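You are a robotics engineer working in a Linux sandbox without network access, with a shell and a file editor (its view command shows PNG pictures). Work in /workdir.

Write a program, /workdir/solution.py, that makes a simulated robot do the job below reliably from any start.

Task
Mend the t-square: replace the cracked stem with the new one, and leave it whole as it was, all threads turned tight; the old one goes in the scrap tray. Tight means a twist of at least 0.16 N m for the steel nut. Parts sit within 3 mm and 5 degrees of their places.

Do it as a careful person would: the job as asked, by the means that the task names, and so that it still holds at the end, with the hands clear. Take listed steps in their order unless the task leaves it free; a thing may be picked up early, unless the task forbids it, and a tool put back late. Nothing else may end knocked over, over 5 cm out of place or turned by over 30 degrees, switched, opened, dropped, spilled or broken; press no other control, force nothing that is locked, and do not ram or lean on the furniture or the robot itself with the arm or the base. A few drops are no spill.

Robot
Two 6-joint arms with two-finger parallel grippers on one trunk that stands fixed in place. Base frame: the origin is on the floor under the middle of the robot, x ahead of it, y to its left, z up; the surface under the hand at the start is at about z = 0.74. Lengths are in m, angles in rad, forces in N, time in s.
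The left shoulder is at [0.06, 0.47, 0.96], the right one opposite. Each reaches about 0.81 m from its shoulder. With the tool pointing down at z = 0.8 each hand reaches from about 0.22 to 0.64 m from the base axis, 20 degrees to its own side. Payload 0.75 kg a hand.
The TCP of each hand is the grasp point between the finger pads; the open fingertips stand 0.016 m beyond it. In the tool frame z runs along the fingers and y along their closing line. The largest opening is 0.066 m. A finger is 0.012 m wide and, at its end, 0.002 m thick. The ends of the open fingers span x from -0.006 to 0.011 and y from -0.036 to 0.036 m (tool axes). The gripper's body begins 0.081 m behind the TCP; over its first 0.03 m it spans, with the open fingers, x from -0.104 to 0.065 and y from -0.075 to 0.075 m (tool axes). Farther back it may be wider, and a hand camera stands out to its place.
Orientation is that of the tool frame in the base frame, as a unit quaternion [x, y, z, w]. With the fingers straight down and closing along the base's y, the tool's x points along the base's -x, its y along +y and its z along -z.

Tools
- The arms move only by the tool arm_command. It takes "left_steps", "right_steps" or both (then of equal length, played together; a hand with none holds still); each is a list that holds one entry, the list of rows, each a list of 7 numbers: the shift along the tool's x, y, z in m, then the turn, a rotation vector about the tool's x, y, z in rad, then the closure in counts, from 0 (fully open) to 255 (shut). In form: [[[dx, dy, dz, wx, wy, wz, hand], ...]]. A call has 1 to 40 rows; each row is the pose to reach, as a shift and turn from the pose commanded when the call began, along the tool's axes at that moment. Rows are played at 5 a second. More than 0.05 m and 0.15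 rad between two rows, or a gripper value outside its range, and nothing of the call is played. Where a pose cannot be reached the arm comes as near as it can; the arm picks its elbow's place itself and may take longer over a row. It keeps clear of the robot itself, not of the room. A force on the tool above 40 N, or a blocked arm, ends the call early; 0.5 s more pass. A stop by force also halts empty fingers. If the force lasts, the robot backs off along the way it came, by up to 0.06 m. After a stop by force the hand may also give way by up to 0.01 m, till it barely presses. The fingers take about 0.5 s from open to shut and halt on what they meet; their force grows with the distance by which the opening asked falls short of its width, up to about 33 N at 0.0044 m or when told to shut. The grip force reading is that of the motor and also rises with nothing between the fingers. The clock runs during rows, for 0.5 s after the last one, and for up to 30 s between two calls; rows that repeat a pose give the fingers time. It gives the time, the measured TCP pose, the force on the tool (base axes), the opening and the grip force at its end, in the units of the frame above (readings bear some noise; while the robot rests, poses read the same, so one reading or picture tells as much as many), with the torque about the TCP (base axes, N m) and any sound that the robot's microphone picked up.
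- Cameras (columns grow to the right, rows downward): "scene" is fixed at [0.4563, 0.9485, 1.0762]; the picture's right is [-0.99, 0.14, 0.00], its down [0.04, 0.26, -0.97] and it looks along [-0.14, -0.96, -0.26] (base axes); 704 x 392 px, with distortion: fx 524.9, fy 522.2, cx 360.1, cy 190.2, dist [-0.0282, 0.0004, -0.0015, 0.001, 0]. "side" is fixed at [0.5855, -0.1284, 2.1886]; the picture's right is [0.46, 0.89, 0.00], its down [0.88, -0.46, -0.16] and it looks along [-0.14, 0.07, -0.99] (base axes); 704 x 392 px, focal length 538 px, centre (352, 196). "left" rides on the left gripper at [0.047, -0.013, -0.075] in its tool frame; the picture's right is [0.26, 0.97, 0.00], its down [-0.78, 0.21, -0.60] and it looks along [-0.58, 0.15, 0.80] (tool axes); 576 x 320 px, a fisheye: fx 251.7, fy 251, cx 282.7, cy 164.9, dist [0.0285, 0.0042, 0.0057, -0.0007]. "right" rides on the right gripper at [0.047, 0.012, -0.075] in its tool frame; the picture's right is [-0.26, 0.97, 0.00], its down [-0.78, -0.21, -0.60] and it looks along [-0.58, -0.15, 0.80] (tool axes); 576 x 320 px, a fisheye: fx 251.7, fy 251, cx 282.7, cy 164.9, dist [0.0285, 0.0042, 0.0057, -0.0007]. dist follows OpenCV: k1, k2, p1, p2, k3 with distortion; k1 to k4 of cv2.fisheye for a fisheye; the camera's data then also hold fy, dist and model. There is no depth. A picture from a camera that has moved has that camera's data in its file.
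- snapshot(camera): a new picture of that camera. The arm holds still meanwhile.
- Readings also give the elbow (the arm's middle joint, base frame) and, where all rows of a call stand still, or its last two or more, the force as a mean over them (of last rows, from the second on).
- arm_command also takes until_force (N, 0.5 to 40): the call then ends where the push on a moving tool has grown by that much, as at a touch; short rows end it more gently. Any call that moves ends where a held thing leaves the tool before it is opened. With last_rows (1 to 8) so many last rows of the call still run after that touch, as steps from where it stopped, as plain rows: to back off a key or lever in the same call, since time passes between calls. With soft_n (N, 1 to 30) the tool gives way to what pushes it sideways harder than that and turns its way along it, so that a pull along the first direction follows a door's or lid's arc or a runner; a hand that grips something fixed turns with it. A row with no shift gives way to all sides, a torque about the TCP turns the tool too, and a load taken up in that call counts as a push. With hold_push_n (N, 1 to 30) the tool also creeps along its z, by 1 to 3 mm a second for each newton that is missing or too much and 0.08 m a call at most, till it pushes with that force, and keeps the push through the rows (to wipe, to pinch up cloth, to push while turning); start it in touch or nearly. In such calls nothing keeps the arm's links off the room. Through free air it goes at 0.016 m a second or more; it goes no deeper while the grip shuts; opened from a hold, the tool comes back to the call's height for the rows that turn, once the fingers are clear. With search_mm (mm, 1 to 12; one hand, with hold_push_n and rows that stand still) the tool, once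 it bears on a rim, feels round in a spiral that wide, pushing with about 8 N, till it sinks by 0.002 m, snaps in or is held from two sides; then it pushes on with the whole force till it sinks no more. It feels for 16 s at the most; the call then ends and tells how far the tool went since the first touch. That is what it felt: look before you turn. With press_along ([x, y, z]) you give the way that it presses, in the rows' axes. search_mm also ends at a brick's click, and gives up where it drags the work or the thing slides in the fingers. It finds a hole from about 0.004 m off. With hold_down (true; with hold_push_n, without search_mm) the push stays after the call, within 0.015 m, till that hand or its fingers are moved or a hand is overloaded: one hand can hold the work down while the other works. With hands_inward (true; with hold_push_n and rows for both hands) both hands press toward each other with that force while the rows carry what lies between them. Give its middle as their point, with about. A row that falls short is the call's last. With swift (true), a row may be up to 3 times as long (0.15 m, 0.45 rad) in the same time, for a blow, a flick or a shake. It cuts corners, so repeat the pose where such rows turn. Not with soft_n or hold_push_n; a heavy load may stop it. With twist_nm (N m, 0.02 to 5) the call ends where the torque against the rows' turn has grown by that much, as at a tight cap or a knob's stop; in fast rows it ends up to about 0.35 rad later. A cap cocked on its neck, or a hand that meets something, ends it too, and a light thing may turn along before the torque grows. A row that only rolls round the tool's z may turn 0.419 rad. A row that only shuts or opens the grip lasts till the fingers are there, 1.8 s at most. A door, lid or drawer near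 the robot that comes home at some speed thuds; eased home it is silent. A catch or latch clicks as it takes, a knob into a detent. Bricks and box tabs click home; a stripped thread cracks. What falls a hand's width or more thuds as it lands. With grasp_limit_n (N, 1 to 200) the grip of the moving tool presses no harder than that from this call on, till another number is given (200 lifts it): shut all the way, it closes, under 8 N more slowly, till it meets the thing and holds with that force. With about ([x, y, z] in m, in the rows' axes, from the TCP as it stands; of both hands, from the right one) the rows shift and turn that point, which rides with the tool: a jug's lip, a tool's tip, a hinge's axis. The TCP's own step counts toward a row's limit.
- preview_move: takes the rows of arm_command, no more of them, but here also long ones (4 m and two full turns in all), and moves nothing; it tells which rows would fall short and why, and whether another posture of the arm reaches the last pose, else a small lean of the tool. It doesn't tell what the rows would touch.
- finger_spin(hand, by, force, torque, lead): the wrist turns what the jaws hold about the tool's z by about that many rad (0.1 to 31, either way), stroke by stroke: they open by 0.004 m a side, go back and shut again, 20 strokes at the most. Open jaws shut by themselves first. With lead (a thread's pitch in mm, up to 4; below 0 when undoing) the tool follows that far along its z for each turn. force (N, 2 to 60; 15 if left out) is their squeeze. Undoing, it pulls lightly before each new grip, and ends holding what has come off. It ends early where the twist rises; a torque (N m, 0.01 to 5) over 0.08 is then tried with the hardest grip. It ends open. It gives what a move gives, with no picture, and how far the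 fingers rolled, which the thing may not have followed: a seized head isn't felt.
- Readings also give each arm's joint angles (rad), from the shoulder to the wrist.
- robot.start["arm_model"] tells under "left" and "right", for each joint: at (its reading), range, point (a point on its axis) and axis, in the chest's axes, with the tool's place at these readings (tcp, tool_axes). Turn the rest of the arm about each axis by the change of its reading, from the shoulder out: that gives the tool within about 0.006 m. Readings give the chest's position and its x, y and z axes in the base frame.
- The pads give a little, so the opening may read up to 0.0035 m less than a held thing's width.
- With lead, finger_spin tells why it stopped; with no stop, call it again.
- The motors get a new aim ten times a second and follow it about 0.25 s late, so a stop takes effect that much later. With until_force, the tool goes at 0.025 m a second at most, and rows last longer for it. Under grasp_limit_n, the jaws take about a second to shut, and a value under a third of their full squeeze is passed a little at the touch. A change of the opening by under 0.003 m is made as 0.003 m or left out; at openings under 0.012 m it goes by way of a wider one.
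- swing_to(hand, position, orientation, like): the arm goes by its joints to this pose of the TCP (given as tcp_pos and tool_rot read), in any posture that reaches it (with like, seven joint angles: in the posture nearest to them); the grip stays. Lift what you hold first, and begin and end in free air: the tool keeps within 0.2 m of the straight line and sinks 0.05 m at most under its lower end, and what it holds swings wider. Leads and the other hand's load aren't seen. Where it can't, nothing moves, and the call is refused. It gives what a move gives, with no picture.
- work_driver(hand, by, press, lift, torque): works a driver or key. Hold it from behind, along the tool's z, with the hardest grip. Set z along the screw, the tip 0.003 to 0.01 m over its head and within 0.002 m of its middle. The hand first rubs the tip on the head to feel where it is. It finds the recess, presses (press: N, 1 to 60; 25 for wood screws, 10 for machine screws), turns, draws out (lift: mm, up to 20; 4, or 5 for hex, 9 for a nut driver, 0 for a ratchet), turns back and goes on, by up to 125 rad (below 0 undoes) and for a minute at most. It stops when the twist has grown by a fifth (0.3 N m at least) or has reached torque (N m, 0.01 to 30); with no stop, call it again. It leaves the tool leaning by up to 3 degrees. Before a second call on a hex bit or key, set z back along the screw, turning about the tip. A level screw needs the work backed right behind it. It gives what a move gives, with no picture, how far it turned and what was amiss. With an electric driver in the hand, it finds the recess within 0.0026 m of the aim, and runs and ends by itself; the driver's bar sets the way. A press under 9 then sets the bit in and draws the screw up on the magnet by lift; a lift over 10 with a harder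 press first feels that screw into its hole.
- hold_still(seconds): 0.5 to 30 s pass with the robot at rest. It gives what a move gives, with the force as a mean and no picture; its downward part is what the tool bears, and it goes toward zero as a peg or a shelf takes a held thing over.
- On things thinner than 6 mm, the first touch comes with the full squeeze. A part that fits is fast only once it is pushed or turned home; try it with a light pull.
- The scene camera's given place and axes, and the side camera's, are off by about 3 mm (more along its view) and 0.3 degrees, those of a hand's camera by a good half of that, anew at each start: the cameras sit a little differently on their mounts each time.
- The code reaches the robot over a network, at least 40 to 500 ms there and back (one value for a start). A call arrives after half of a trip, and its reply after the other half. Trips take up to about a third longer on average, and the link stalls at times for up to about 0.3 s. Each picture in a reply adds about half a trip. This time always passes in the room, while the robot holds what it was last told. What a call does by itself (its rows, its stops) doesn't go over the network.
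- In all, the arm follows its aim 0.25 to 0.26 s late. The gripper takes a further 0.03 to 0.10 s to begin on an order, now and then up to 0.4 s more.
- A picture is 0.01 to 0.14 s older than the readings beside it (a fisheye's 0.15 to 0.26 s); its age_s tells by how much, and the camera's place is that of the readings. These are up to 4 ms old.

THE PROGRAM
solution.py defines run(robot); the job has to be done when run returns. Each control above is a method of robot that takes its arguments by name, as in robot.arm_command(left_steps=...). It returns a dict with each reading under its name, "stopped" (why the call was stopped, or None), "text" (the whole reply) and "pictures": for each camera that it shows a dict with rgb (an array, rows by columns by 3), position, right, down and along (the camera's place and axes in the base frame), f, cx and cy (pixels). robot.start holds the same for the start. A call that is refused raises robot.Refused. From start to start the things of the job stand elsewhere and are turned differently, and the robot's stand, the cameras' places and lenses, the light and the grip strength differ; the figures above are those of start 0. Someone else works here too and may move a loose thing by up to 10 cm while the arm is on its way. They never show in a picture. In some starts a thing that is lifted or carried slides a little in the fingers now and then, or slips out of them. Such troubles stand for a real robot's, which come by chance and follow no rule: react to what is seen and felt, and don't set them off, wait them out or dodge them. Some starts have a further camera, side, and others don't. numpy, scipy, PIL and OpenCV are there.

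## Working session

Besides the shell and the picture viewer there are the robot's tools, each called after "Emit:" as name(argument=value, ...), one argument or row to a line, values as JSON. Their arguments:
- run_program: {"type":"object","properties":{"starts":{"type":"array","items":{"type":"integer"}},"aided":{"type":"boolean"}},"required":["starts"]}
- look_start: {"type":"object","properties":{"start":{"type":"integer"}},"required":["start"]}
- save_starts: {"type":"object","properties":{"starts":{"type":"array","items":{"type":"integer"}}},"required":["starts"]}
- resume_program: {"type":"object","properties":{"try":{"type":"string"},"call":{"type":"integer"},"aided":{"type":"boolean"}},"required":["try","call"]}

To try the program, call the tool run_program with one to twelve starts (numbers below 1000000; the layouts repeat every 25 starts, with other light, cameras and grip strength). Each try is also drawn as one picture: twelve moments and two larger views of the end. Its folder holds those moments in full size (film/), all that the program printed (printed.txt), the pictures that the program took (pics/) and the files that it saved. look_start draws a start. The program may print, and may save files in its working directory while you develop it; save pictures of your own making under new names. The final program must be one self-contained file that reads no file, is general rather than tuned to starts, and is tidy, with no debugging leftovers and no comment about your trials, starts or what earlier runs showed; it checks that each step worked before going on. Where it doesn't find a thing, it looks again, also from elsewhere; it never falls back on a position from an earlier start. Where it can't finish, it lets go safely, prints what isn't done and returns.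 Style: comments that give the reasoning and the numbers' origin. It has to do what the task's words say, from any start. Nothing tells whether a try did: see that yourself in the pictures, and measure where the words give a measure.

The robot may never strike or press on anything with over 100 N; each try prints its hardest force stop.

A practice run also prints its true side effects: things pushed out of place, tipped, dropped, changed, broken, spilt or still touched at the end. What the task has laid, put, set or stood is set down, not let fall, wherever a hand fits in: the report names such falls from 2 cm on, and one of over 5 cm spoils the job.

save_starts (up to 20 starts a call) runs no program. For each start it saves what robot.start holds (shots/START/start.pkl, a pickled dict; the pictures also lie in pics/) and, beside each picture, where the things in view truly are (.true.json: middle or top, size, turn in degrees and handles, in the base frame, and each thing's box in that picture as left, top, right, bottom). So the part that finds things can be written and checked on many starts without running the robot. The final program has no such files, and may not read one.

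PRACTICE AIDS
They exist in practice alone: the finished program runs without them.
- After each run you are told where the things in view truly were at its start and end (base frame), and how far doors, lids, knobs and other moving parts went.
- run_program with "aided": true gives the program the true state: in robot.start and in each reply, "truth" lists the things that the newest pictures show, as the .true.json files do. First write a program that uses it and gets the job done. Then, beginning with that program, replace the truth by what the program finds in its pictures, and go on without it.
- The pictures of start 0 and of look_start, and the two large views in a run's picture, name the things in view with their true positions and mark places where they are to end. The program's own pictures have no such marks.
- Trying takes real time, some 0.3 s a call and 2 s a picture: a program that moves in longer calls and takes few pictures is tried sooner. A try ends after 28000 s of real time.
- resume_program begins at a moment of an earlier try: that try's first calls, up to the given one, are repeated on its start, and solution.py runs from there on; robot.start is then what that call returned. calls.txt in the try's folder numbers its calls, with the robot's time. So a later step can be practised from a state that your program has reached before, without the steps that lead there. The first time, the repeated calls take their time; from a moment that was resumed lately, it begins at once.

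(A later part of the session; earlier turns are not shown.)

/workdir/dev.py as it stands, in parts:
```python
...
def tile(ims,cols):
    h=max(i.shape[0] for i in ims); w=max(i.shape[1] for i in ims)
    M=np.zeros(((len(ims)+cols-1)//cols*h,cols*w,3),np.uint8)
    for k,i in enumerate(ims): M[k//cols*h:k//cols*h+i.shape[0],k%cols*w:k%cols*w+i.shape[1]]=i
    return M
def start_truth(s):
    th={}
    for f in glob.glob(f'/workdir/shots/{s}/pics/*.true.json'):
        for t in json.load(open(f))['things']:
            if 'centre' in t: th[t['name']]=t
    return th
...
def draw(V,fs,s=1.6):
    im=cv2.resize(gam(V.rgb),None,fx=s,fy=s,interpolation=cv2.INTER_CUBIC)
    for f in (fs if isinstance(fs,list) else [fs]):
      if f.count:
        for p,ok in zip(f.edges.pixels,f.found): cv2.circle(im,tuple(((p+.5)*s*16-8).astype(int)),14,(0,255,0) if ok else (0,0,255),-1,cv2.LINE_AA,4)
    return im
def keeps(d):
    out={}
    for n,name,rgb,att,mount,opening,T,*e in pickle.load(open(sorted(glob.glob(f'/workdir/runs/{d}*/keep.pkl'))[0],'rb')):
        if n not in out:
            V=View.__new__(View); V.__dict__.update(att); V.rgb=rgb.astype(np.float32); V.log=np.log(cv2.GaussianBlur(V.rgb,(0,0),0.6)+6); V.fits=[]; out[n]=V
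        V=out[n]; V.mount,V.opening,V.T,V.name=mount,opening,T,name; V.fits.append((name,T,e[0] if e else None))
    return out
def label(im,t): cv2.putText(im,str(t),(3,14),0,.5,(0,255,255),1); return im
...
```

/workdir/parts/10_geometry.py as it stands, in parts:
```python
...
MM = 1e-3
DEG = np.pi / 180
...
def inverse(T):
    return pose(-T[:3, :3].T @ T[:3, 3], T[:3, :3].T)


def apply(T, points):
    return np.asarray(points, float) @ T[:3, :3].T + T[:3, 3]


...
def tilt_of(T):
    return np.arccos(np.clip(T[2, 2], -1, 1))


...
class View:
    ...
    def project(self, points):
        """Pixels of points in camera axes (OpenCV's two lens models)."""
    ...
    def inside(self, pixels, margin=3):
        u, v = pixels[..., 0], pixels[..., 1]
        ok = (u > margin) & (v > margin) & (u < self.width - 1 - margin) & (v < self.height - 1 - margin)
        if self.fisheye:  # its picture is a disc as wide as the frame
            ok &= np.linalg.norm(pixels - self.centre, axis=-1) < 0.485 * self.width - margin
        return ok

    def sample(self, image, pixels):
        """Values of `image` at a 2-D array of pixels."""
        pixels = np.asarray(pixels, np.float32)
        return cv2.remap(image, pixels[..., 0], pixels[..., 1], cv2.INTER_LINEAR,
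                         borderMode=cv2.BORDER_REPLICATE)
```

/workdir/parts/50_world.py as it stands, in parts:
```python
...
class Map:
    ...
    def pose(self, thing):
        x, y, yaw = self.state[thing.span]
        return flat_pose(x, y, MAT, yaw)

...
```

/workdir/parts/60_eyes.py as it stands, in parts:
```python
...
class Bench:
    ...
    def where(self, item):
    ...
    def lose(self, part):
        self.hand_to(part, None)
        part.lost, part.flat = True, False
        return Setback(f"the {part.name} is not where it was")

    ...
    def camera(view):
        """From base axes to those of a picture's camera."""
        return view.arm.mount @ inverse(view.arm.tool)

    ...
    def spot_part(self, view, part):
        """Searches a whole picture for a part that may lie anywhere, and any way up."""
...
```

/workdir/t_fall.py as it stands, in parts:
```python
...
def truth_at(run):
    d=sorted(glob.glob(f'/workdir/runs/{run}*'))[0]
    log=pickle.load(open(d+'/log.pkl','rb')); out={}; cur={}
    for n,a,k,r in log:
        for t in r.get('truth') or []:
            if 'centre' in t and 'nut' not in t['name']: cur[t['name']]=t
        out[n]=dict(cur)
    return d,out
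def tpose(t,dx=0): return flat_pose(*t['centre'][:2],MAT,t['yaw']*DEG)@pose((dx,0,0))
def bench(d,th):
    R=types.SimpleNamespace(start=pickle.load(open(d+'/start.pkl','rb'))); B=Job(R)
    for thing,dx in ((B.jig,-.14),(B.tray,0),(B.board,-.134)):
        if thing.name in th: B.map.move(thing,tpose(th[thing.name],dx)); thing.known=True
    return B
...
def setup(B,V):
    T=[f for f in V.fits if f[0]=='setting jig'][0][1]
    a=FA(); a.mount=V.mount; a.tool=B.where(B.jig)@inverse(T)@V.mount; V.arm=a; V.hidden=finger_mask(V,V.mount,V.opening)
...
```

```bash
cd /workdir && for s in 14 16 17 18; do echo == $s; grep -h "DROP\|REGAIN\|SETBACK" runs/027_start$s/notes.txt | grep -v "on purpose\|given up" | sed 's/array//g; s/  */ /g' | cut -c1-200 | uniq -f1 | head -24; done
```

```text
== 14
[85] DROP first nut [ -1.84 -30.64 66. ] [ 5.06 4.94 -0.8 ]
[92] REGAIN first nut [-82.72 -10.48 6.24] yaw 54 tilt 180 flat True studs False TRUE [(([-0.09, 0.43, 32. ]), 0, 0), (([-82.18, -10.46, 6. ]), 4, 180), (([ 0.08, 32.05, 47. ]), 0, 0)]
[101] SETBACK the left arm cannot reach [0.55 0.12 0.81]
[104] SETBACK the left arm cannot reach [0.53 0.15 0.8 ]
[117] REGAIN first nut [ 65.5 -60.13 22.1 ] yaw -22 tilt 98 flat False studs False TRUE [(([-0.09, 0.43, 32. ]), 0, 0), (([ 65.93, -60.45, 26. ]), -10, 90), (([ 0.08, 32.05, 47. ]), 0, 0)]
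[139] REGAIN first nut [ 57.03 -68.57 20.26] yaw 54 tilt 0 flat True studs False TRUE [(([-0.09, 0.43, 32. ]), 0, 0), (([ 57.41, -69.13, 20. ]), -33, 0), (([ 0.08, 32.05, 47. ]), 0, 0)]
[220] DROP second nut [-19.18 110.33 66. ] [ -2.21 -28.68 -1.28]
[223] SETBACK the left arm cannot follow a way that it needs
== 16
[85] DROP first nut [19.45 19.42 66. ] [-0.48 2.23 3.08]
[144] SETBACK the first nut is nowhere to be seen
[261] DROP second nut [-32.08 4.12 66. ] [ 3.13 0.76 -1.46]
[272] REGAIN second nut [-32.6 4.54 20.26] yaw 89 tilt 0 flat True studs False TRUE [(([ 0., 0., 32.]), 0, 0), (([-311., 538., 12.]), 132, 90), (([-31., 5., 20.]), 146, 0)]
[284] DROP second nut [-4.12 32.47 66. ] [ 9.03 -7.23 -8.27]
[291] REGAIN second nut [-59.65 35.87 6.26] yaw 89 tilt 0 flat True studs False TRUE [(([ 0., 0., 32.]), 0, 0), (([-311., 538., 12.]), 132, 90), (([-59., 36., 6.]), 168, 0)]
[305] DROP second nut [ 1.83 41.84 66. ] [0.97 0.38 2.12]
[312] REGAIN second nut [ 5.82 55.94 38.05] yaw 95 tilt 35 flat False studs False TRUE [(([ 0., 0., 32.]), 0, 0), (([-311., 538., 12.]), 132, 90), (([ 6., 56., 37.]), 167, 36)]
[343] DROP clamp strip [14.24 18.52 66. ] [-0.26 0.81 -2.32]
[351] REGAIN clamp strip [15.07 18.22 37.01] yaw -2 tilt 0 flat True studs False TRUE [(([15., 18., 37.]), -2, 0)]
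[365] DROP clamp strip [ 5.25 -9.71 66. ] [-4.39 -4.5 -1.52]
[373] REGAIN clamp strip [29.13 -9.2 37.01] yaw -2 tilt 0 flat True studs False TRUE [(([30., -9., 37.]), 178, 180)]
[386] DROP clamp strip [-39.29 42.96 66. ] [3.89 1.34 1.34]
[490] SETBACK the clamp strip is nowhere to be seen
[639] REGAIN clamp strip [ 306.38 -130.75 10.68] yaw -87 tilt 86 flat False studs False TRUE [(([-53., 43., 4.]), 1, 0)]
[639] SETBACK the left hand cannot get at the clamp strip
[647] REGAIN clamp strip [ 267.39 -130.67 10.38] yaw -80 tilt 86 flat False studs False TRUE [(([-53., 43., 4.]), 1, 0)]
[647] SETBACK the left hand cannot get at the clamp strip
== 17
[80] DROP first nut [ 1.38 -29.58 66. ] [-0.51 3.17 0.65]
[87] REGAIN first nut [32.76 5.86 39.24] yaw 80 tilt 180 flat True studs False TRUE [(([ 0.91, 0.15, 32. ]), 0, 0), (([33.35, 5.6 , 39. ]), 150, 180), (([ 0.39, 31.73, 47. ]), 0, 0)]
[101] SETBACK the left arm cannot reach [0.42 0.19 0.8 ]
[104] SETBACK the left arm cannot reach [0.46 0.23 0.8 ]
[125] REGAIN first nut [ 62.39 -49.01 25.96] yaw 83 tilt 91 flat False studs False TRUE [(([ 0.91, 0.15, 32. ]), 0, 0), (([ 63.25, -49.42, 26. ]), -97, 90), (([ 0.39, 31.73, 47. ]), 0, 0)]
[147] REGAIN first nut [ 47.74 -60.33 20.26] yaw 80 tilt 0 flat True studs False TRUE [(([ 0.91, 0.15, 32. ]), 0, 0), (([ 49. , -61.13, 20. ]), -7, 0), (([ 0.39, 31.73, 47. ]), 0, 0)]
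[224] DROP second nut [ 7.83 25.41 66. ] [-2.81 2.15 0.34]
[232] REGAIN second nut [25.38 21.27 47.4 ] yaw 79 tilt 165 flat False studs False TRUE [(([ 0.91, 0.15, 32. ]), 0, 0), (([ 61.17, -61.24, 20. ]), -11, 0), (([25.12, 22.29, 41. ]), 148, 15)]
[243] SETBACK the left arm cannot reach [0.52 0.23 0.8 ]
[246] SETBACK the left arm cannot reach [0.53 0.21 0.8 ]
[323] SETBACK the second nut is nowhere to be seen
[393] DROP clamp strip [-33.06 -63.1 66. ] [-3.81 -0.09 6.93]
[469] SETBACK the clamp strip is nowhere to be seen
[619] SETBACK the left arm cannot follow a way that it needs
[623] REGAIN clamp strip [167.64 -18.04 45.82] yaw 91 tilt 97 flat False studs False TRUE [(([-76.58, -76.55, 12. ]), -4, 90)]
[623] SETBACK the left hand cannot get at the clamp strip
[689] SETBACK the left arm cannot follow a way that it needs
[821] SETBACK the clamp strip is nowhere to be seen
== 18
[77] DROP first nut [ 0. -32.02 66. ] [-0.17 1.22 -1.96]
[86] REGAIN first nut [-107.67 39.43 10.59] yaw 48 tilt 86 flat False studs False TRUE [(([ 0.74, 1.36, 32. ]), 0, 0), (([-106.97, 41.62, 12. ]), 46, 90), (([-0.08, 33.37, 47. ]), 0, 0)]
[101] DROP first nut [ 0.45 -38.43 66. ] [-31.28 -33.77 9.98]
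[109] REGAIN first nut [-121.13 26.27 6.24] yaw 78 tilt nan flat True studs False TRUE [(([ 0.74, 1.36, 32. ]), 0, 0), (([-120.31, 28.28, 6. ]), 163, 180), (([-0.08, 33.37, 47. ]), 0, 0)]
[120] SETBACK the left arm cannot reach [0.41 0.08 0.8 ]
[196] SETBACK the first nut is nowhere to be seen
[321] DROP second nut [-23.45 49.21 66. ] [ 1.04 -0.39 -1.6 ]
[329] REGAIN second nut [-64.62 20.48 6.24] yaw 77 tilt 180 flat True studs False TRUE [(([ 0.74, 1.36, 32. ]), 0, 0), (([ 57.62, -58.98, 25. ]), -30, 90), (([-23.69, 51.13, 70. ]), 163, 1)]
[339] SETBACK the left arm cannot reach [0.42 0.16 0.8 ]
[342] SETBACK the left arm cannot reach [0.46 0.09 0.8 ]
[359] REGAIN second nut [-66.78 22.34 12.83] yaw 21 tilt 90 flat False studs False TRUE [(([-0.04, 0.12, 32. ]), 0, 0), (([ 55.73, -59.79, 26. ]), -30, 90), (([-66.84, 22.5 , 12. ]), 202, 90)]
[392] DROP clamp strip [ 0.55 0.64 66. ] [-4.49 -1.15 2.69]
[400] REGAIN clamp strip [-75.21 0.83 4.01] yaw -4 tilt 0 flat True studs False TRUE [(([-75.54, 0.83, 4. ]), -4, 0)]
[414] DROP clamp strip [-13. -6.94 66. ] [1.13 4.24 1.82]
[429] REGAIN clamp strip [-46.61 -9.61 10.5 ] yaw -0 tilt 39 flat False studs False TRUE [(([-47.23, -10.3 , 10. ]), 0, 37)]
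[429] SETBACK the left hand cannot get at the clamp strip
[435] REGAIN clamp strip [-46.49 -9.69 10.34] yaw -0 tilt 38 flat False studs False TRUE [(([-47.23, -10.3 , 10. ]), 0, 37)]
[435] SETBACK the left hand cannot get at the clamp strip
[453] REGAIN clamp strip [-46.42 -9.53 10.21] yaw -0 tilt 36 flat False studs False TRUE [(([-47.23, -10.3 , 10. ]), 0, 37)]
[453] SETBACK the left hand cannot get at the clamp strip
[459] REGAIN clamp strip [-46.81 -9.69 10.35] yaw -0 tilt 35 flat False studs False TRUE [(([-47.23, -10.3 , 10. ]), 0, 37)]
[459] SETBACK the left hand cannot get at the clamp strip
```

```bash
cd /workdir && for d in runs/0{1[5-9],2[0-4],26}_start*; do n=$(grep -c SETBACK $d/notes.txt 2>/dev/null); if [ "${n:-0}" -gt 0 ]; then echo "$(basename $d) $n: $(grep -h SETBACK $d/notes.txt | head -2 | cut -c1-70 | tr '\n' ' ') | $(tail -1 $d/printed.txt | cut -c1-50)"; fi; done; ls -d runs/0{1[5-9],2[0-4],26}_start* | wc -l
```

```text
016_start54 6: [198] SETBACK the setting jig is not where it was [247] SETBACK the second nut is not where it was  | not done: take off the second nut; take off the cl
017_start51 7: [146] SETBACK the second nut is not where it was [417] SETBACK the second nut is not where it was  | not done: screw the second nut tight
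017_start54 2: [123] SETBACK the setting jig is not where it was [439] SETBACK the left arm did not get there (stopped in row 7 (left h  | the t-square is mended
017_start56 6: [267] SETBACK the left hand cannot get at the clamp strip [268] SETBACK the left hand cannot get at the clamp strip  | not done: fit the clamp strip; screw the first nut
017_start66 6: [171] SETBACK the clamp strip is not where it was [204] SETBACK the clamp strip is not where it was  | not done: take off the clamp strip; lay the cracke
022_start56 1: [217] SETBACK the right arm did not get there (stopped in row 6 (right  | the t-square is mended
022_start66 6: [306] SETBACK the new stem is not down on its seat [406] SETBACK the new stem is not down on its seat  | not done: fit the new stem; fit the clamp strip; s
024_start100 1: [201] SETBACK the right arm did not get there (stopped in row 7 (right  | the t-square is mended
024_start104 1: [469] SETBACK the second nut is not down on its seat  | the t-square is mended
024_start105 1: [247] SETBACK the setting jig is not where it was  | the t-square is mended
024_start110 6: [155] SETBACK the left arm did not get there (stopped in row 5 (left h [196] SETBACK the left hand cannot get at the clamp strip  | not done: take off the clamp strip; lay the cracke
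024_start111 6: [552] SETBACK the second nut is not down on its seat [611] SETBACK the second nut is not down on its seat  | not done: screw the second nut tight
024_start112 6: [143] SETBACK the second nut has slipped in the fingers [144] SETBACK the left arm did not get there (stopped in row 1 (left h  | not done: take off the second nut; take off the cl
026_start112 1: [88] SETBACK the left arm did not get there (stopped in row 4 (left ha  | not done: take off the first nut; take off the sec
38
```

```bash
cd /workdir && cat raw.py show.py; sed -n '/^\[220\]/,/^\[226\]/p' runs/027_start14/notes.txt | cut -c1-200 | head -20; sed -n '/^\[386\]/,/^\[396\]/p' runs/027_start16/notes.txt | cut -c1-170 | head -30
```

```text
from dev import *
d=sorted(glob.glob(f'/workdir/runs/{sys.argv[1]}*'))[0]; s=float(sys.argv[2])
log=pickle.load(open(d+'/log.pkl','rb')); ns=[n for n,a,k,r in log if a=='snapshot']
pics=sorted(p for p in glob.glob(d+'/pics/*.png') if not p.split('/')[-1].startswith('000'))
ims=[]
for n in map(int,sys.argv[3:]):
    k=int(np.argmin(np.abs(np.array(ns)-n))); ims.append(label(cv2.resize(gam(cv2.imread(pics[k])[...,::-1],.7),None,fx=s,fy=s,interpolation=cv2.INTER_CUBIC),ns[k]))
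cv2.imwrite('v/a.png',tile(ims,3 if s<=1 else 2))
from dev import *
K=keeps(sys.argv[1]); s=float(sys.argv[2]); ns=[int(x) for x in sys.argv[3:]]
ns=[min(K,key=lambda k:abs(k-n)) for n in ns]
cv2.imwrite('v/a.png',tile([label(shown(K[n],s),n) for n in ns],3 if s<=1 else 2))
[220] DROP second nut [-19.18 110.33  66.  ] [ -2.21 -28.68  -1.28]
[220] SETBACK dropped on purpose
[223] SETBACK the left arm cannot follow a way that it needs
[223] SETBACK the left arm cannot follow a way that it needs
[223] SETBACK the left arm cannot follow a way that it needs
[223] SETBACK the left arm cannot follow a way that it needs
[223] SETBACK the left arm cannot follow a way that it needs
[223] SETBACK the left arm cannot follow a way that it needs
[223] SETBACK the left arm cannot follow a way that it needs
[223] SETBACK the left arm cannot follow a way that it needs
[223] SETBACK the left arm cannot follow a way that it needs
[223] SETBACK the left arm cannot follow a way that it needs
[223] SETBACK the left arm cannot follow a way that it needs
[223] SETBACK the left arm cannot follow a way that it needs
[223] SETBACK the left arm cannot follow a way that it needs
[386] DROP clamp strip [-39.29  42.96  66.  ] [3.89 1.34 1.34]
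[386] SETBACK dropped on purpose
[392] look setting jig 0.74 e0.46 164/239  [-1.27 -1.33 -0.  ] [ 0.05 -0.07 -0.07] off [-0.51  0.15 -0.64  0.4  -0.74  3.36]
[392] spot clamp strip [-210.   79.   26.] yaw 98 tilt 23 0.68 0.68 w0.13 n50 ev114 gap -11 -2  
[392] spot clamp strip [-207.   81.   28.] yaw 93 tilt 71 0.82 0.82 w0.24 n47 ev110 gap -11 -7  
[392] spot clamp strip [-203.   84.   33.] yaw 92 tilt 25 0.68 0.68 w0.16 n50 ev108 gap 1 20  
[392] spot clamp strip [-205.   25.   27.] yaw 92 tilt 72 0.73 0.73 w0.17 n44 ev105 gap -12 -8  
[394] look setting jig 0.82 e0.92 106/131  [ 1.07  1.05 -0.57] [ 0.07 -0.03 -0.05] off [-0.48  0.44 -1.09  0.4  -0.66  3.42]
[394] spot clamp strip [-207.  139.   28.] yaw 92 tilt 71 0.71 0.71 w0.17 n44 ev99 gap -11 -6  
[394] spot clamp strip [-206.   96.   27.] yaw 91 tilt 73 0.74 0.74 w0.25 n39 ev96 gap -12 -7  
[394] spot clamp strip [-209.   97.   23.] yaw 91 tilt 72 0.70 0.70 w0.17 n38 ev90 gap -12 -8  
[394] spot clamp strip [-207.  127.   28.] yaw 91 tilt 71 0.68 0.68 w0.14 n38 ev84 gap -11 -7  
[396] look setting jig 0.70 e0.70 124/187  [-0.7  -2.48  0.49] [0.22 0.04 0.01] off [-0.37 -0.21 -0.02  0.25 -1.24  3.55]
```

```bash
cd /workdir && python3 raw.py 027_start16 1 392 394 396 398 400 402 && cp v/a.png v/b.png && python3 raw.py 027_start17 1 399 401 403 405 407 409 && python3 -c "
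import cv2,numpy as np
a=cv2.imread('v/a.png');b=cv2.imread('v/b.png');cv2.imwrite('v/a.png',np.vstack([b,a]))"
```

```text
(no output)
```

View /workdir/v/a.png

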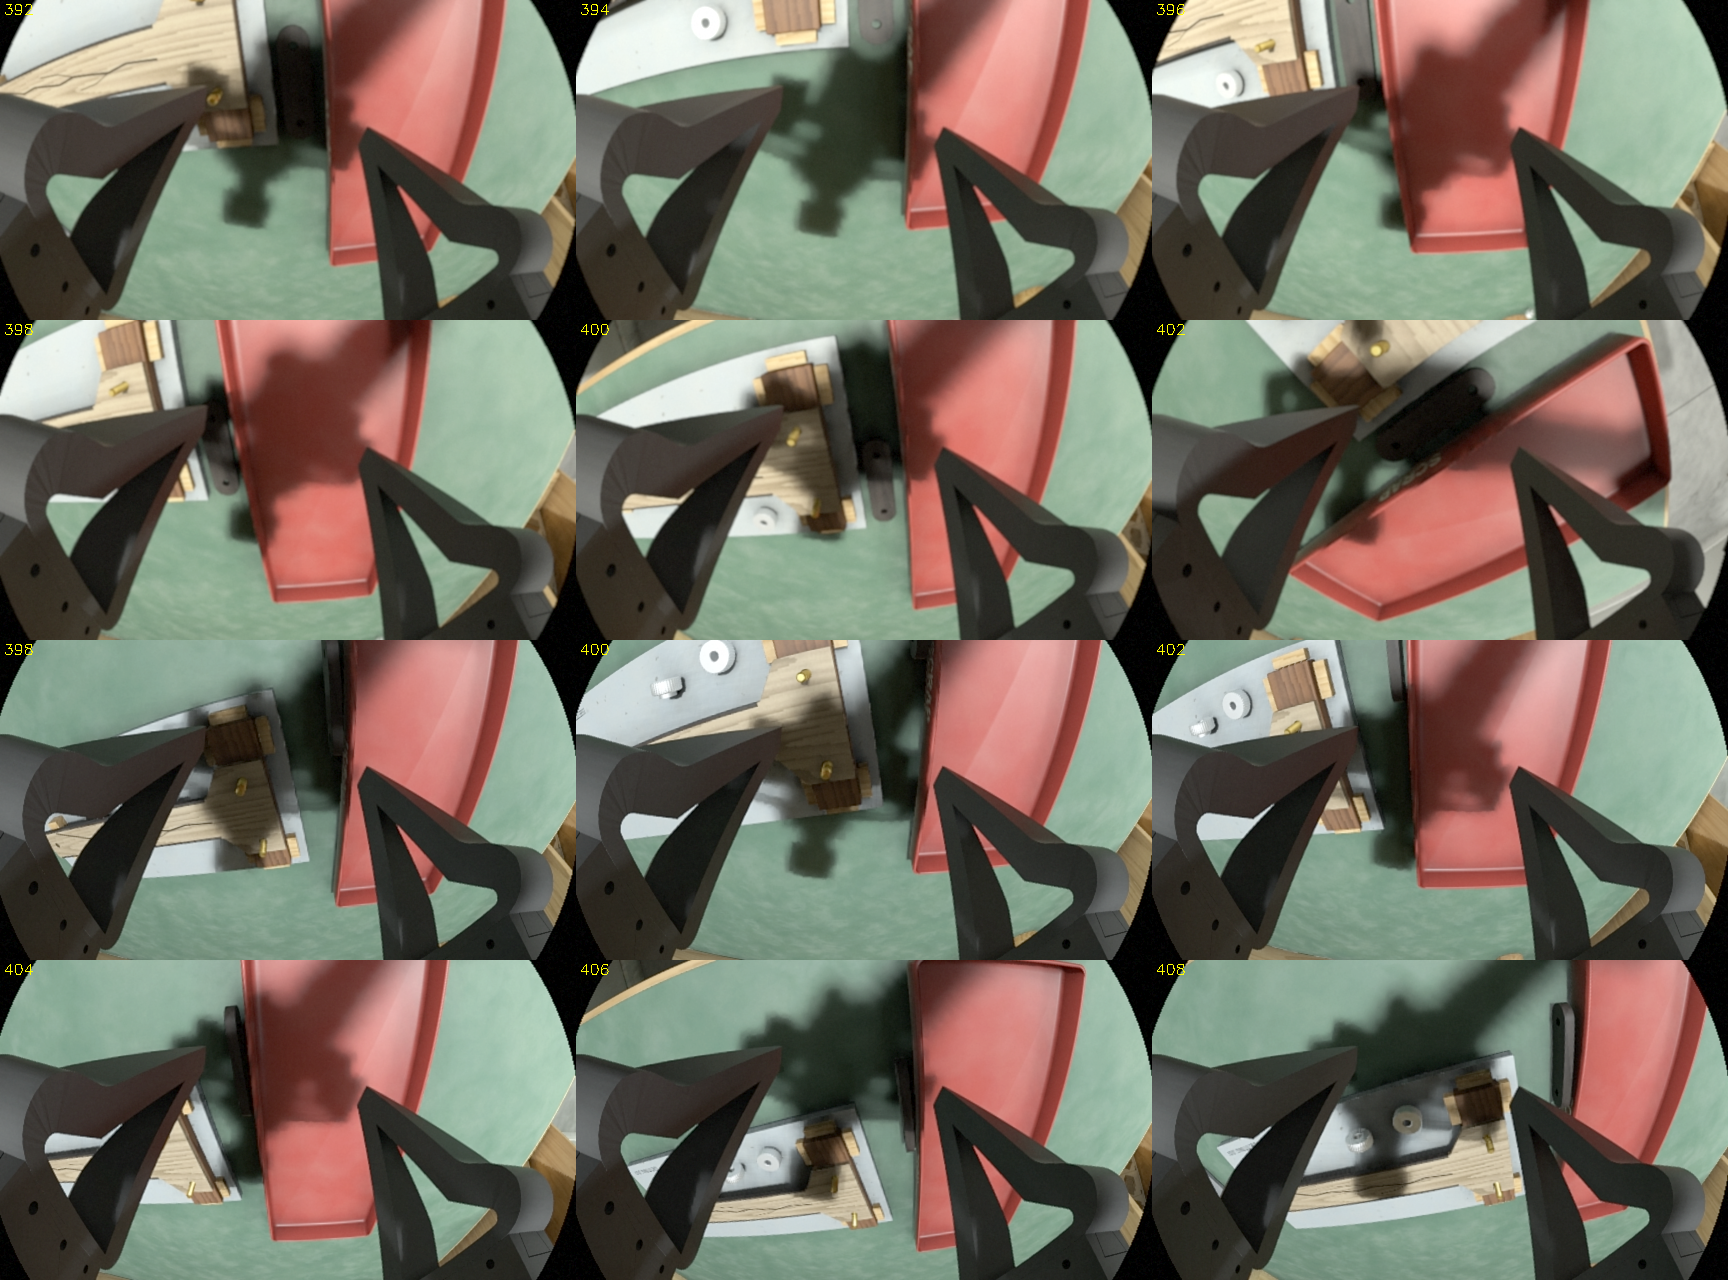

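```bash
cd /workdir && sed -n '/^\[246\]/,/^\[285\]/p' runs/027_start17/notes.txt | grep "spot" | awk '{x=$0; gsub(/[][]/," ",x); split(x,a," "); if (a[5]>50 && a[5]<110 && a[6]<-35 && a[6]>-80) print}' | cut -c1-130 | head -14; echo; sed -n '/^\[120\]/,/^\[165\]/p' runs/027_start18/notes.txt | grep "spot" | awk '{x=$0; gsub(/[][]/," ",x); split(x,a," "); if (a[5]>40 && a[5]<80 && a[6]<-35 && a[6]>-80) print}' | cut -c1-130 | head -14; python3 - <<'EOF'
from t_fall import *
g=[]
for s in range(25):
    th=start_truth(s)
    if 'setting jig' not in th or 'scrap tray' not in th: continue
    J=tpose(th['setting jig'],-.14); T=tpose(th['scrap tray'])
    p=apply(inverse(T)@J,[(-.035,-.09,0),(-.035,0,0),(-.035,.09,0)])
    g.append(np.round((np.abs(p[:,1])-.07)*1e3).astype(int).tolist())
print(g)
EOF
```

```text
[257] spot second nut [108. -54.  28.] yaw -94 tilt 91 0.85 0.85 w0.84 n56 ev130 gap 3 5  BELIEVED
[257] spot second nut [108. -54.  22.] yaw -16 tilt 69 0.80 0.72 w0.77 n42 ev98 gap -2 1  BELIEVED
[257] spot second nut [108. -56.  22.] yaw 114 tilt 146 0.59 0.53 w0.60 n40 ev74 gap -3 -1  
[257] spot second nut [108. -58.  24.] yaw 3 tilt 23 0.69 0.59 w0.67 n35 ev71 gap 1 3  
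[261] spot second nut [109. -55.  23.] yaw -15 tilt 65 0.70 0.65 w0.67 n39 ev80 gap -2 1  
[269] spot second nut [107. -66.  25.] yaw -2 tilt 21 0.74 0.74 w0.73 n45 ev101 gap 3 5  BELIEVED
[269] spot second nut [108. -61.  19.] yaw 0 tilt 1 0.72 0.72 w0.67 n43 ev84 gap -1 -1  
[269] spot second nut [108. -61.  21.] yaw 0 tilt 179 0.62 0.62 w0.60 n48 ev84 gap 1 1  
[269] spot second nut [106. -66.  29.] yaw -103 tilt 94 0.63 0.63 w0.58 n37 ev79 gap 3 6  
[271] spot second nut [108. -55.  26.] yaw 115 tilt 150 0.59 0.55 w0.55 n41 ev66 gap 2 4  
[271] spot second nut [109. -58.  25.] yaw -7 tilt 39 0.56 0.55 w0.54 n32 ev50 gap 2 4  
[283] spot second nut [109. -52.  24.] yaw -2 tilt 149 0.75 0.75 w0.72 n57 ev127 gap -0 2  BELIEVED
[283] spot second nut [109. -54.  27.] yaw -104 tilt 93 0.88 0.88 w0.87 n52 ev126 gap 1 3  BELIEVED
[283] spot second nut [109. -54.  24.] yaw 112 tilt 141 0.66 0.66 w0.67 n47 ev95 gap -2 1  

[132] spot first nut [ 58. -62.  39.] yaw 53 tilt 85 0.75 0.75 w0.70 n47 ev105 gap 13 16  
[132] spot first nut [ 57. -60.  24.] yaw 81 tilt 91 0.70 0.70 w0.71 n44 ev89 gap -1 1  
[132] spot first nut [ 59. -56.  21.] yaw 50 tilt 80 0.73 0.73 w0.70 n37 ev85 gap -5 -2  BELIEVED
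[132] spot first nut [ 60. -54.  21.] yaw 117 tilt 145 0.63 0.63 w0.61 n43 ev78 gap -5 -2  
[136] spot first nut [ 57. -59.  22.] yaw 43 tilt 101 0.57 0.56 w0.55 n35 ev55 gap -4 -1  
[136] spot first nut [ 58. -58.  22.] yaw -3 tilt 144 0.52 0.51 w0.50 n38 ev52 gap -3 -1  
[136] spot first nut [ 56. -57.  24.] yaw 14 tilt 68 0.64 0.61 w0.63 n35 ev48 gap -1 2  
[136] spot first nut [ 56. -56.  21.] yaw -114 tilt 138 0.52 0.50 w0.48 n37 ev45 gap -5 -2  
[142] spot first nut [ 57. -60.  25.] yaw 55 tilt 86 0.88 0.88 w0.88 n60 ev148 gap 0 2  BELIEVED
[142] spot first nut [ 58. -58.  23.] yaw 116 tilt 146 0.71 0.71 w0.69 n52 ev109 gap -2 0  
[142] spot first nut [ 55. -61.  28.] yaw 5 tilt 148 0.66 0.65 w0.65 n49 ev102 gap 3 5  
[142] spot first nut [ 58. -59.  21.] yaw 60 tilt 105 0.71 0.71 w0.68 n47 ev97 gap -5 -2  
[148] spot first nut [ 52. -69.  26.] yaw -7 tilt 137 0.57 0.57 w0.59 n40 ev67 gap -0 3  
[148] spot first nut [ 56. -68.  20.] yaw -4 tilt 37 0.60 0.60 w0.61 n35 ev63 gap -2 -1  
[[39, 63, 86], [68, 70, 71], [214, 144, 74], [54, 43, 32], [33, 61, 89], [31, 26, 21], [31, 33, 34], [41, 58, 75], [115, 71, 28], [39, 80, 121], [82, 68, 54], [78, 56, 34], [101, 71, 42], [131, 90, 49], [37, 68, 98], [34, 37, 40], [53, 42, 31], [139, 107, 75], [28, 32, 37], [61, 44, 27], [64, 43, 23], [46, 46, 46], [76, 76, 76], [25, 71, 118]]
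```

```bash
cd /workdir && ls runs/024_start110 runs/024_start110/film | head -40; for r in 024_start110:157 017_start56:266 017_start66:172; do python3 raw.py ${r%:*} 1 $((${r#*:}-14)) $((${r#*:}-4)) $((${r#*:}+8)); cp v/a.png v/r_${r%:*}.png; done; python3 -c "
import cv2,numpy as np
cv2.imwrite('v/a.png',np.vstack([cv2.imread('v/r_%s.png'%n) for n in ('024_start110','017_start56','017_start66')]))"
```

```text
runs/024_start110:
calls.txt
cp_s0.pkl
cp_s1.pkl
cp_s2.pkl
film
film.png
keep.pkl
log.pkl
notes.txt
pics
printed.txt
solution.py
start.pkl

runs/024_start110/film:
00_0s.png
01_29s.png
02_69s.png
03_92s.png
04_134s.png
05_170s.png
06_240s.png
07_299s.png
08_417s.png
09_524s.png
10_687s.png
11_760s.png
```

View /workdir/v/a.png

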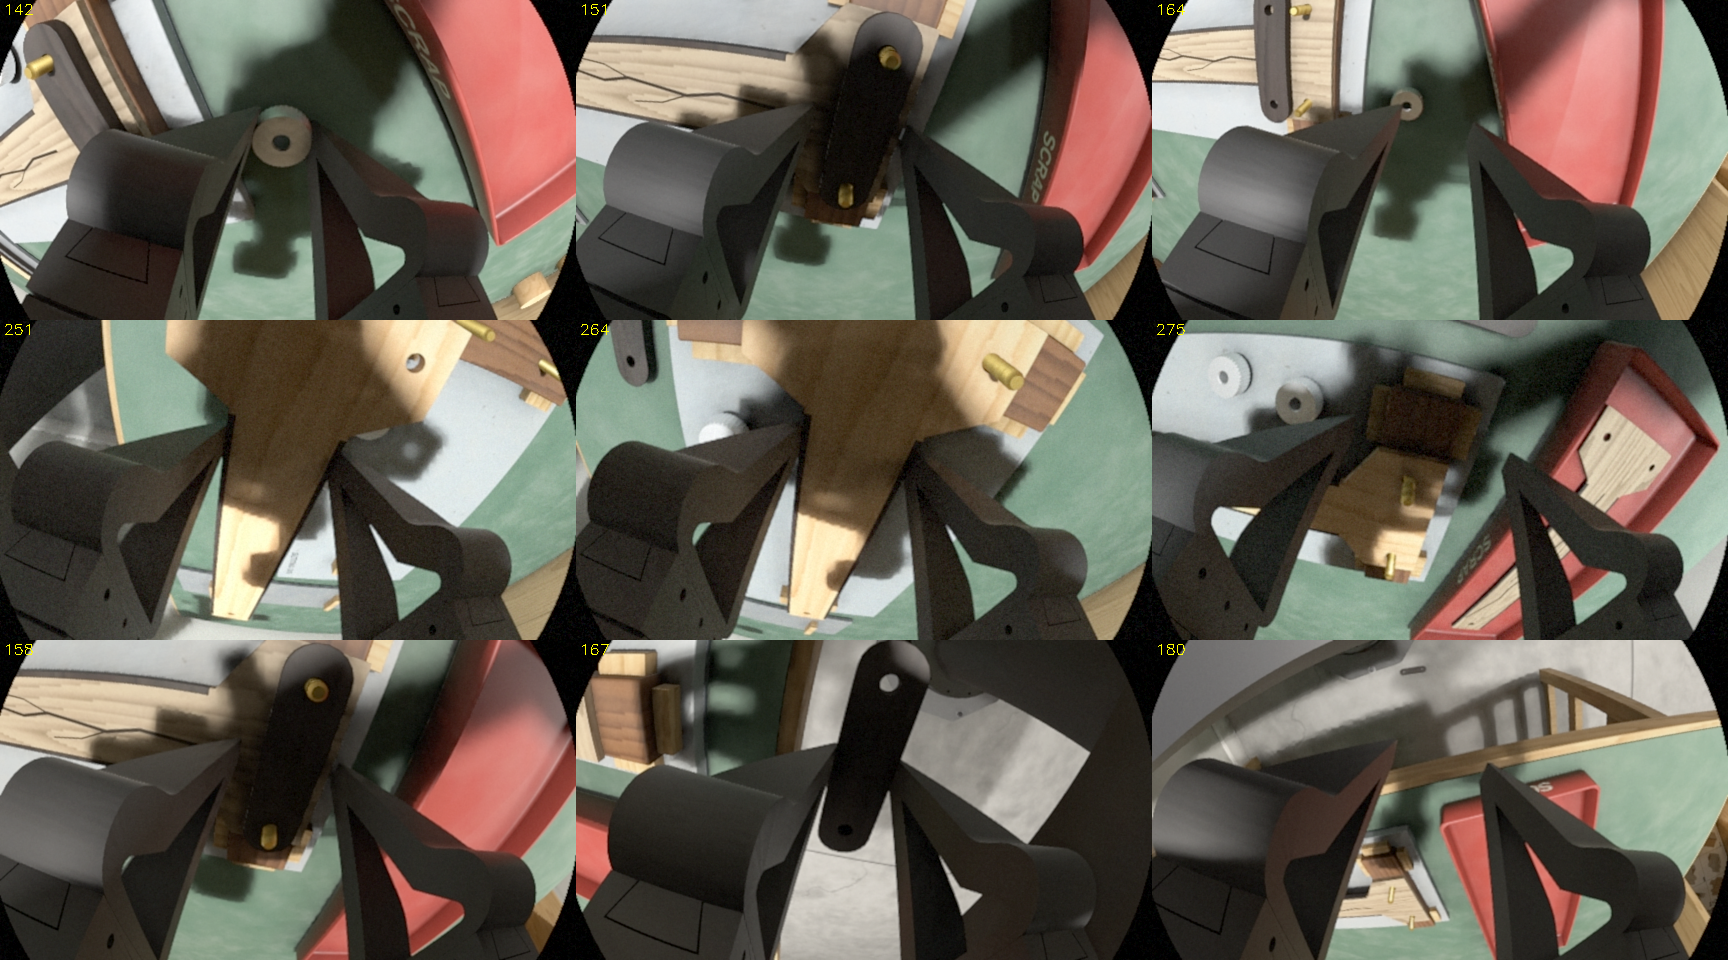

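```bash
cd /workdir && cp -r parts parts_v4 && cat > t_set.py <<'EOF'
from t_fall import *
from multiprocessing import Pool
CASES=[('027_start16','clamp',386,640,(-53,43,4),0),('027_start17','clamp',393,620,(-76.6,-76.5,12),90),('027_start18','clamp',414,460,(-47,-10,10),37),
('027_start17','second',246,380,(109,-54,26),90),('027_start18','first',120,250,(57,-59,26),90),('025_start14','first',83,300,(19,-11,38),44),('025_start15','first',104,230,None,0),('027_start16','first',85,200,None,0)]
def prep(case,K,d,TH,n):
    run,pname,lo,hi,true,tilt=case
    th=TH[n] or start_truth(int(run.split('start')[1])%25)
    B=bench(d,th); V=K[n]; setup(B,V); part=[p for p in B.parts if p.name.startswith(pname)][0]
    if pname=='clamp':
        for q in B.nuts: q.lost=True
    if pname=='second': B.nuts[0].place=pose((.061,-.061,.014))
    B.lose(part); return B,V,part
def views(case,count):
    run,pname,lo,hi,true,tilt=case
    K=keeps(run); d,TH=truth_at(run); out=[]
    for n in K:
        if lo<=n<=hi and any(f[0]=='setting jig' for f in K[n].fits):
            B,V,part=prep(case,K,d,TH,n)
            if true is not None:
                P=apply(B.camera(V)@B.where(B.jig),np.array([true])*MM); px=V.project(P)
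                if not V.inside(px,25)[0] or V.sample(V.hidden,px[None])[0,0] or np.linalg.norm(P)>.26: continue
            out.append(n)
    return K,d,TH,out[:count] if true is not None else out[::max(1,len(out)//count)][:count]
def one(k):
    case=CASES[k]; K,d,TH,ns=views(case,12); res=[]; ims=[]; t=time.time()
    for n in ns:
        B,V,part=prep(case,K,d,TH,n); B.spot_part(V,part)
        fs=sorted(B.fits,key=lambda f:(not f.believed,-f.evidence)); tag='-'
        at=lambda f:apply(inverse(B.where(B.jig))@f.at,part.shape.middle)*1e3
        near=[f for f in fs if case[4] is not None and np.linalg.norm((at(f)-case[4])[:2])<8]
        if fs and fs[0].believed:
            tl=tilt_of(fs[0].at)/DEG
            tag='FALSE(%.2f,%d)'%(fs[0].share,fs[0].evidence) if not near or near[0] is not fs[0] else 'ok' if abs(tl-case[5])<15 else 'att%d'%tl
        elif near: tag='weak(%.2f,%.2f,w%.2f,%d,t%d)'%(near[0].share,near[0].support,near[0].weakest,near[0].evidence,tilt_of(near[0].at)/DEG)
        res.append('%d:%s'%(n,tag))
        if fs: ims.append(label(draw(V,fs[0] if fs[0].believed or not near else near[0],1.0),res[-1]))
    if ims: cv2.imwrite('v/c%d.png'%k,tile(ims[:12],3))
    return '%s %s %.1fs '%(case[0],case[1],(time.time()-t)/max(1,len(ns)))+' '.join(res)
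if __name__=='__main__':
    cv2.setNumThreads(1)
    for r in Pool(2).imap(one,[int(a) for a in sys.argv[1:]] or range(len(CASES))): print(r,flush=True)
EOF
OMP_NUM_THREADS=1 OPENBLAS_NUM_THREADS=1 timeout 560 python3 t_set.py
```

```text
027_start16 clamp 4.0s 392:weak(0.28,0.53,w0.48,57,t29) 396:- 398:ok 400:ok 402:weak(0.43,0.69,w0.67,109,t0) 404:weak(0.47,0.72,w0.71,130,t0) 406:ok 408:weak(0.55,0.79,w0.77,159,t3) 410:weak(0.45,0.71,w0.70,120,t0) 412:ok 414:weak(0.53,0.77,w0.75,147,t1) 416:weak(0.53,0.76,w0.75,149,t0)
027_start17 clamp 4.8s 398:- 404:- 406:- 408:weak(0.52,0.54,w0.31,62,t0) 414:FALSE(0.87,110) 418:weak(0.33,0.51,w0.40,44,t9) 422:ok 430:weak(0.26,0.29,w0.30,-12,t1) 432:weak(0.70,0.72,w0.50,175,t23) 440:FALSE(0.74,105) 530:ok 532:FALSE(0.90,141)
027_start18 clamp 4.3s 419:ok 425:ok 427:- 429:ok 431:att6 433:- 435:weak(0.43,0.64,w0.61,82,t1) 437:ok 439:- 441:ok 445:- 447:-
027_start17 second 5.9s 251:- 257:att69 259:weak(0.63,0.72,w0.69,67,t93) 261:weak(0.63,0.68,w0.64,75,t63) 265:weak(0.37,0.37,w0.39,10,t0) 267:- 269:FALSE(0.75,101) 271:weak(0.57,0.58,w0.57,55,t31) 273:weak(0.53,0.59,w0.54,61,t69) 277:weak(0.27,0.29,w0.30,-8,t179) 281:- 283:att149
027_start18 first 6.0s 126:- 132:FALSE(0.80,80) 134:weak(0.87,0.87,w0.89,66,t92) 136:weak(0.51,0.52,w0.51,59,t142) 140:- 142:ok 144:weak(0.44,0.46,w0.46,28,t0) 146:weak(0.38,0.38,w0.38,12,t179) 148:weak(0.47,0.47,w0.41,29,t106) 151:- 155:weak(0.71,0.72,w0.71,106,t108) 198:weak(0.70,0.70,w0.69,84,t89)
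025_start14 first 6.1s 88:ok 92:- 96:weak(0.61,0.63,w0.61,43,t40) 100:ok 102:ok 104:weak(0.63,0.63,w0.59,38,t73) 106:- 110:weak(0.60,0.60,w0.60,59,t39) 112:- 144:weak(0.36,0.36,w0.36,4,t0) 148:- 152:weak(0.57,0.57,w0.57,43,t28)
025_start15 first 6.0s 106:- 116:- 126:- 136:- 146:- 156:- 166:- 179:- 190:- 200:- 211:- 221:-
027_start16 first 5.6s 90:- 98:- 106:- 114:- 122:- 130:- 138:- 146:- 154:- 162:- 170:- 178:-
```

```bash
cd /workdir && cat > t_crop.py <<'EOF'
from t_set import *
ims=[]
for k in map(int,sys.argv[1:]):
    case=CASES[k]; K,d,TH,ns=views(case,12)
    for n in ns:
        B,V,part=prep(case,K,d,TH,n); px=V.project(apply(B.camera(V)@B.where(B.jig),np.array([case[4]])*MM))[0]
        r=70 if case[1]=='clamp' else 35
        im=cv2.getRectSubPix(gam(V.rgb),(2*r,2*r),tuple(map(float,px))); ims.append(label(cv2.resize(im,(140,140),interpolation=cv2.INTER_CUBIC),n))
    ims+= [np.zeros((140,140,3),np.uint8)]*(-len(ims)%12)
cv2.imwrite('v/a.png',tile(ims,12))
EOF
python3 t_crop.py 0 1 2 3 4 5
```

```text
(no output)
```

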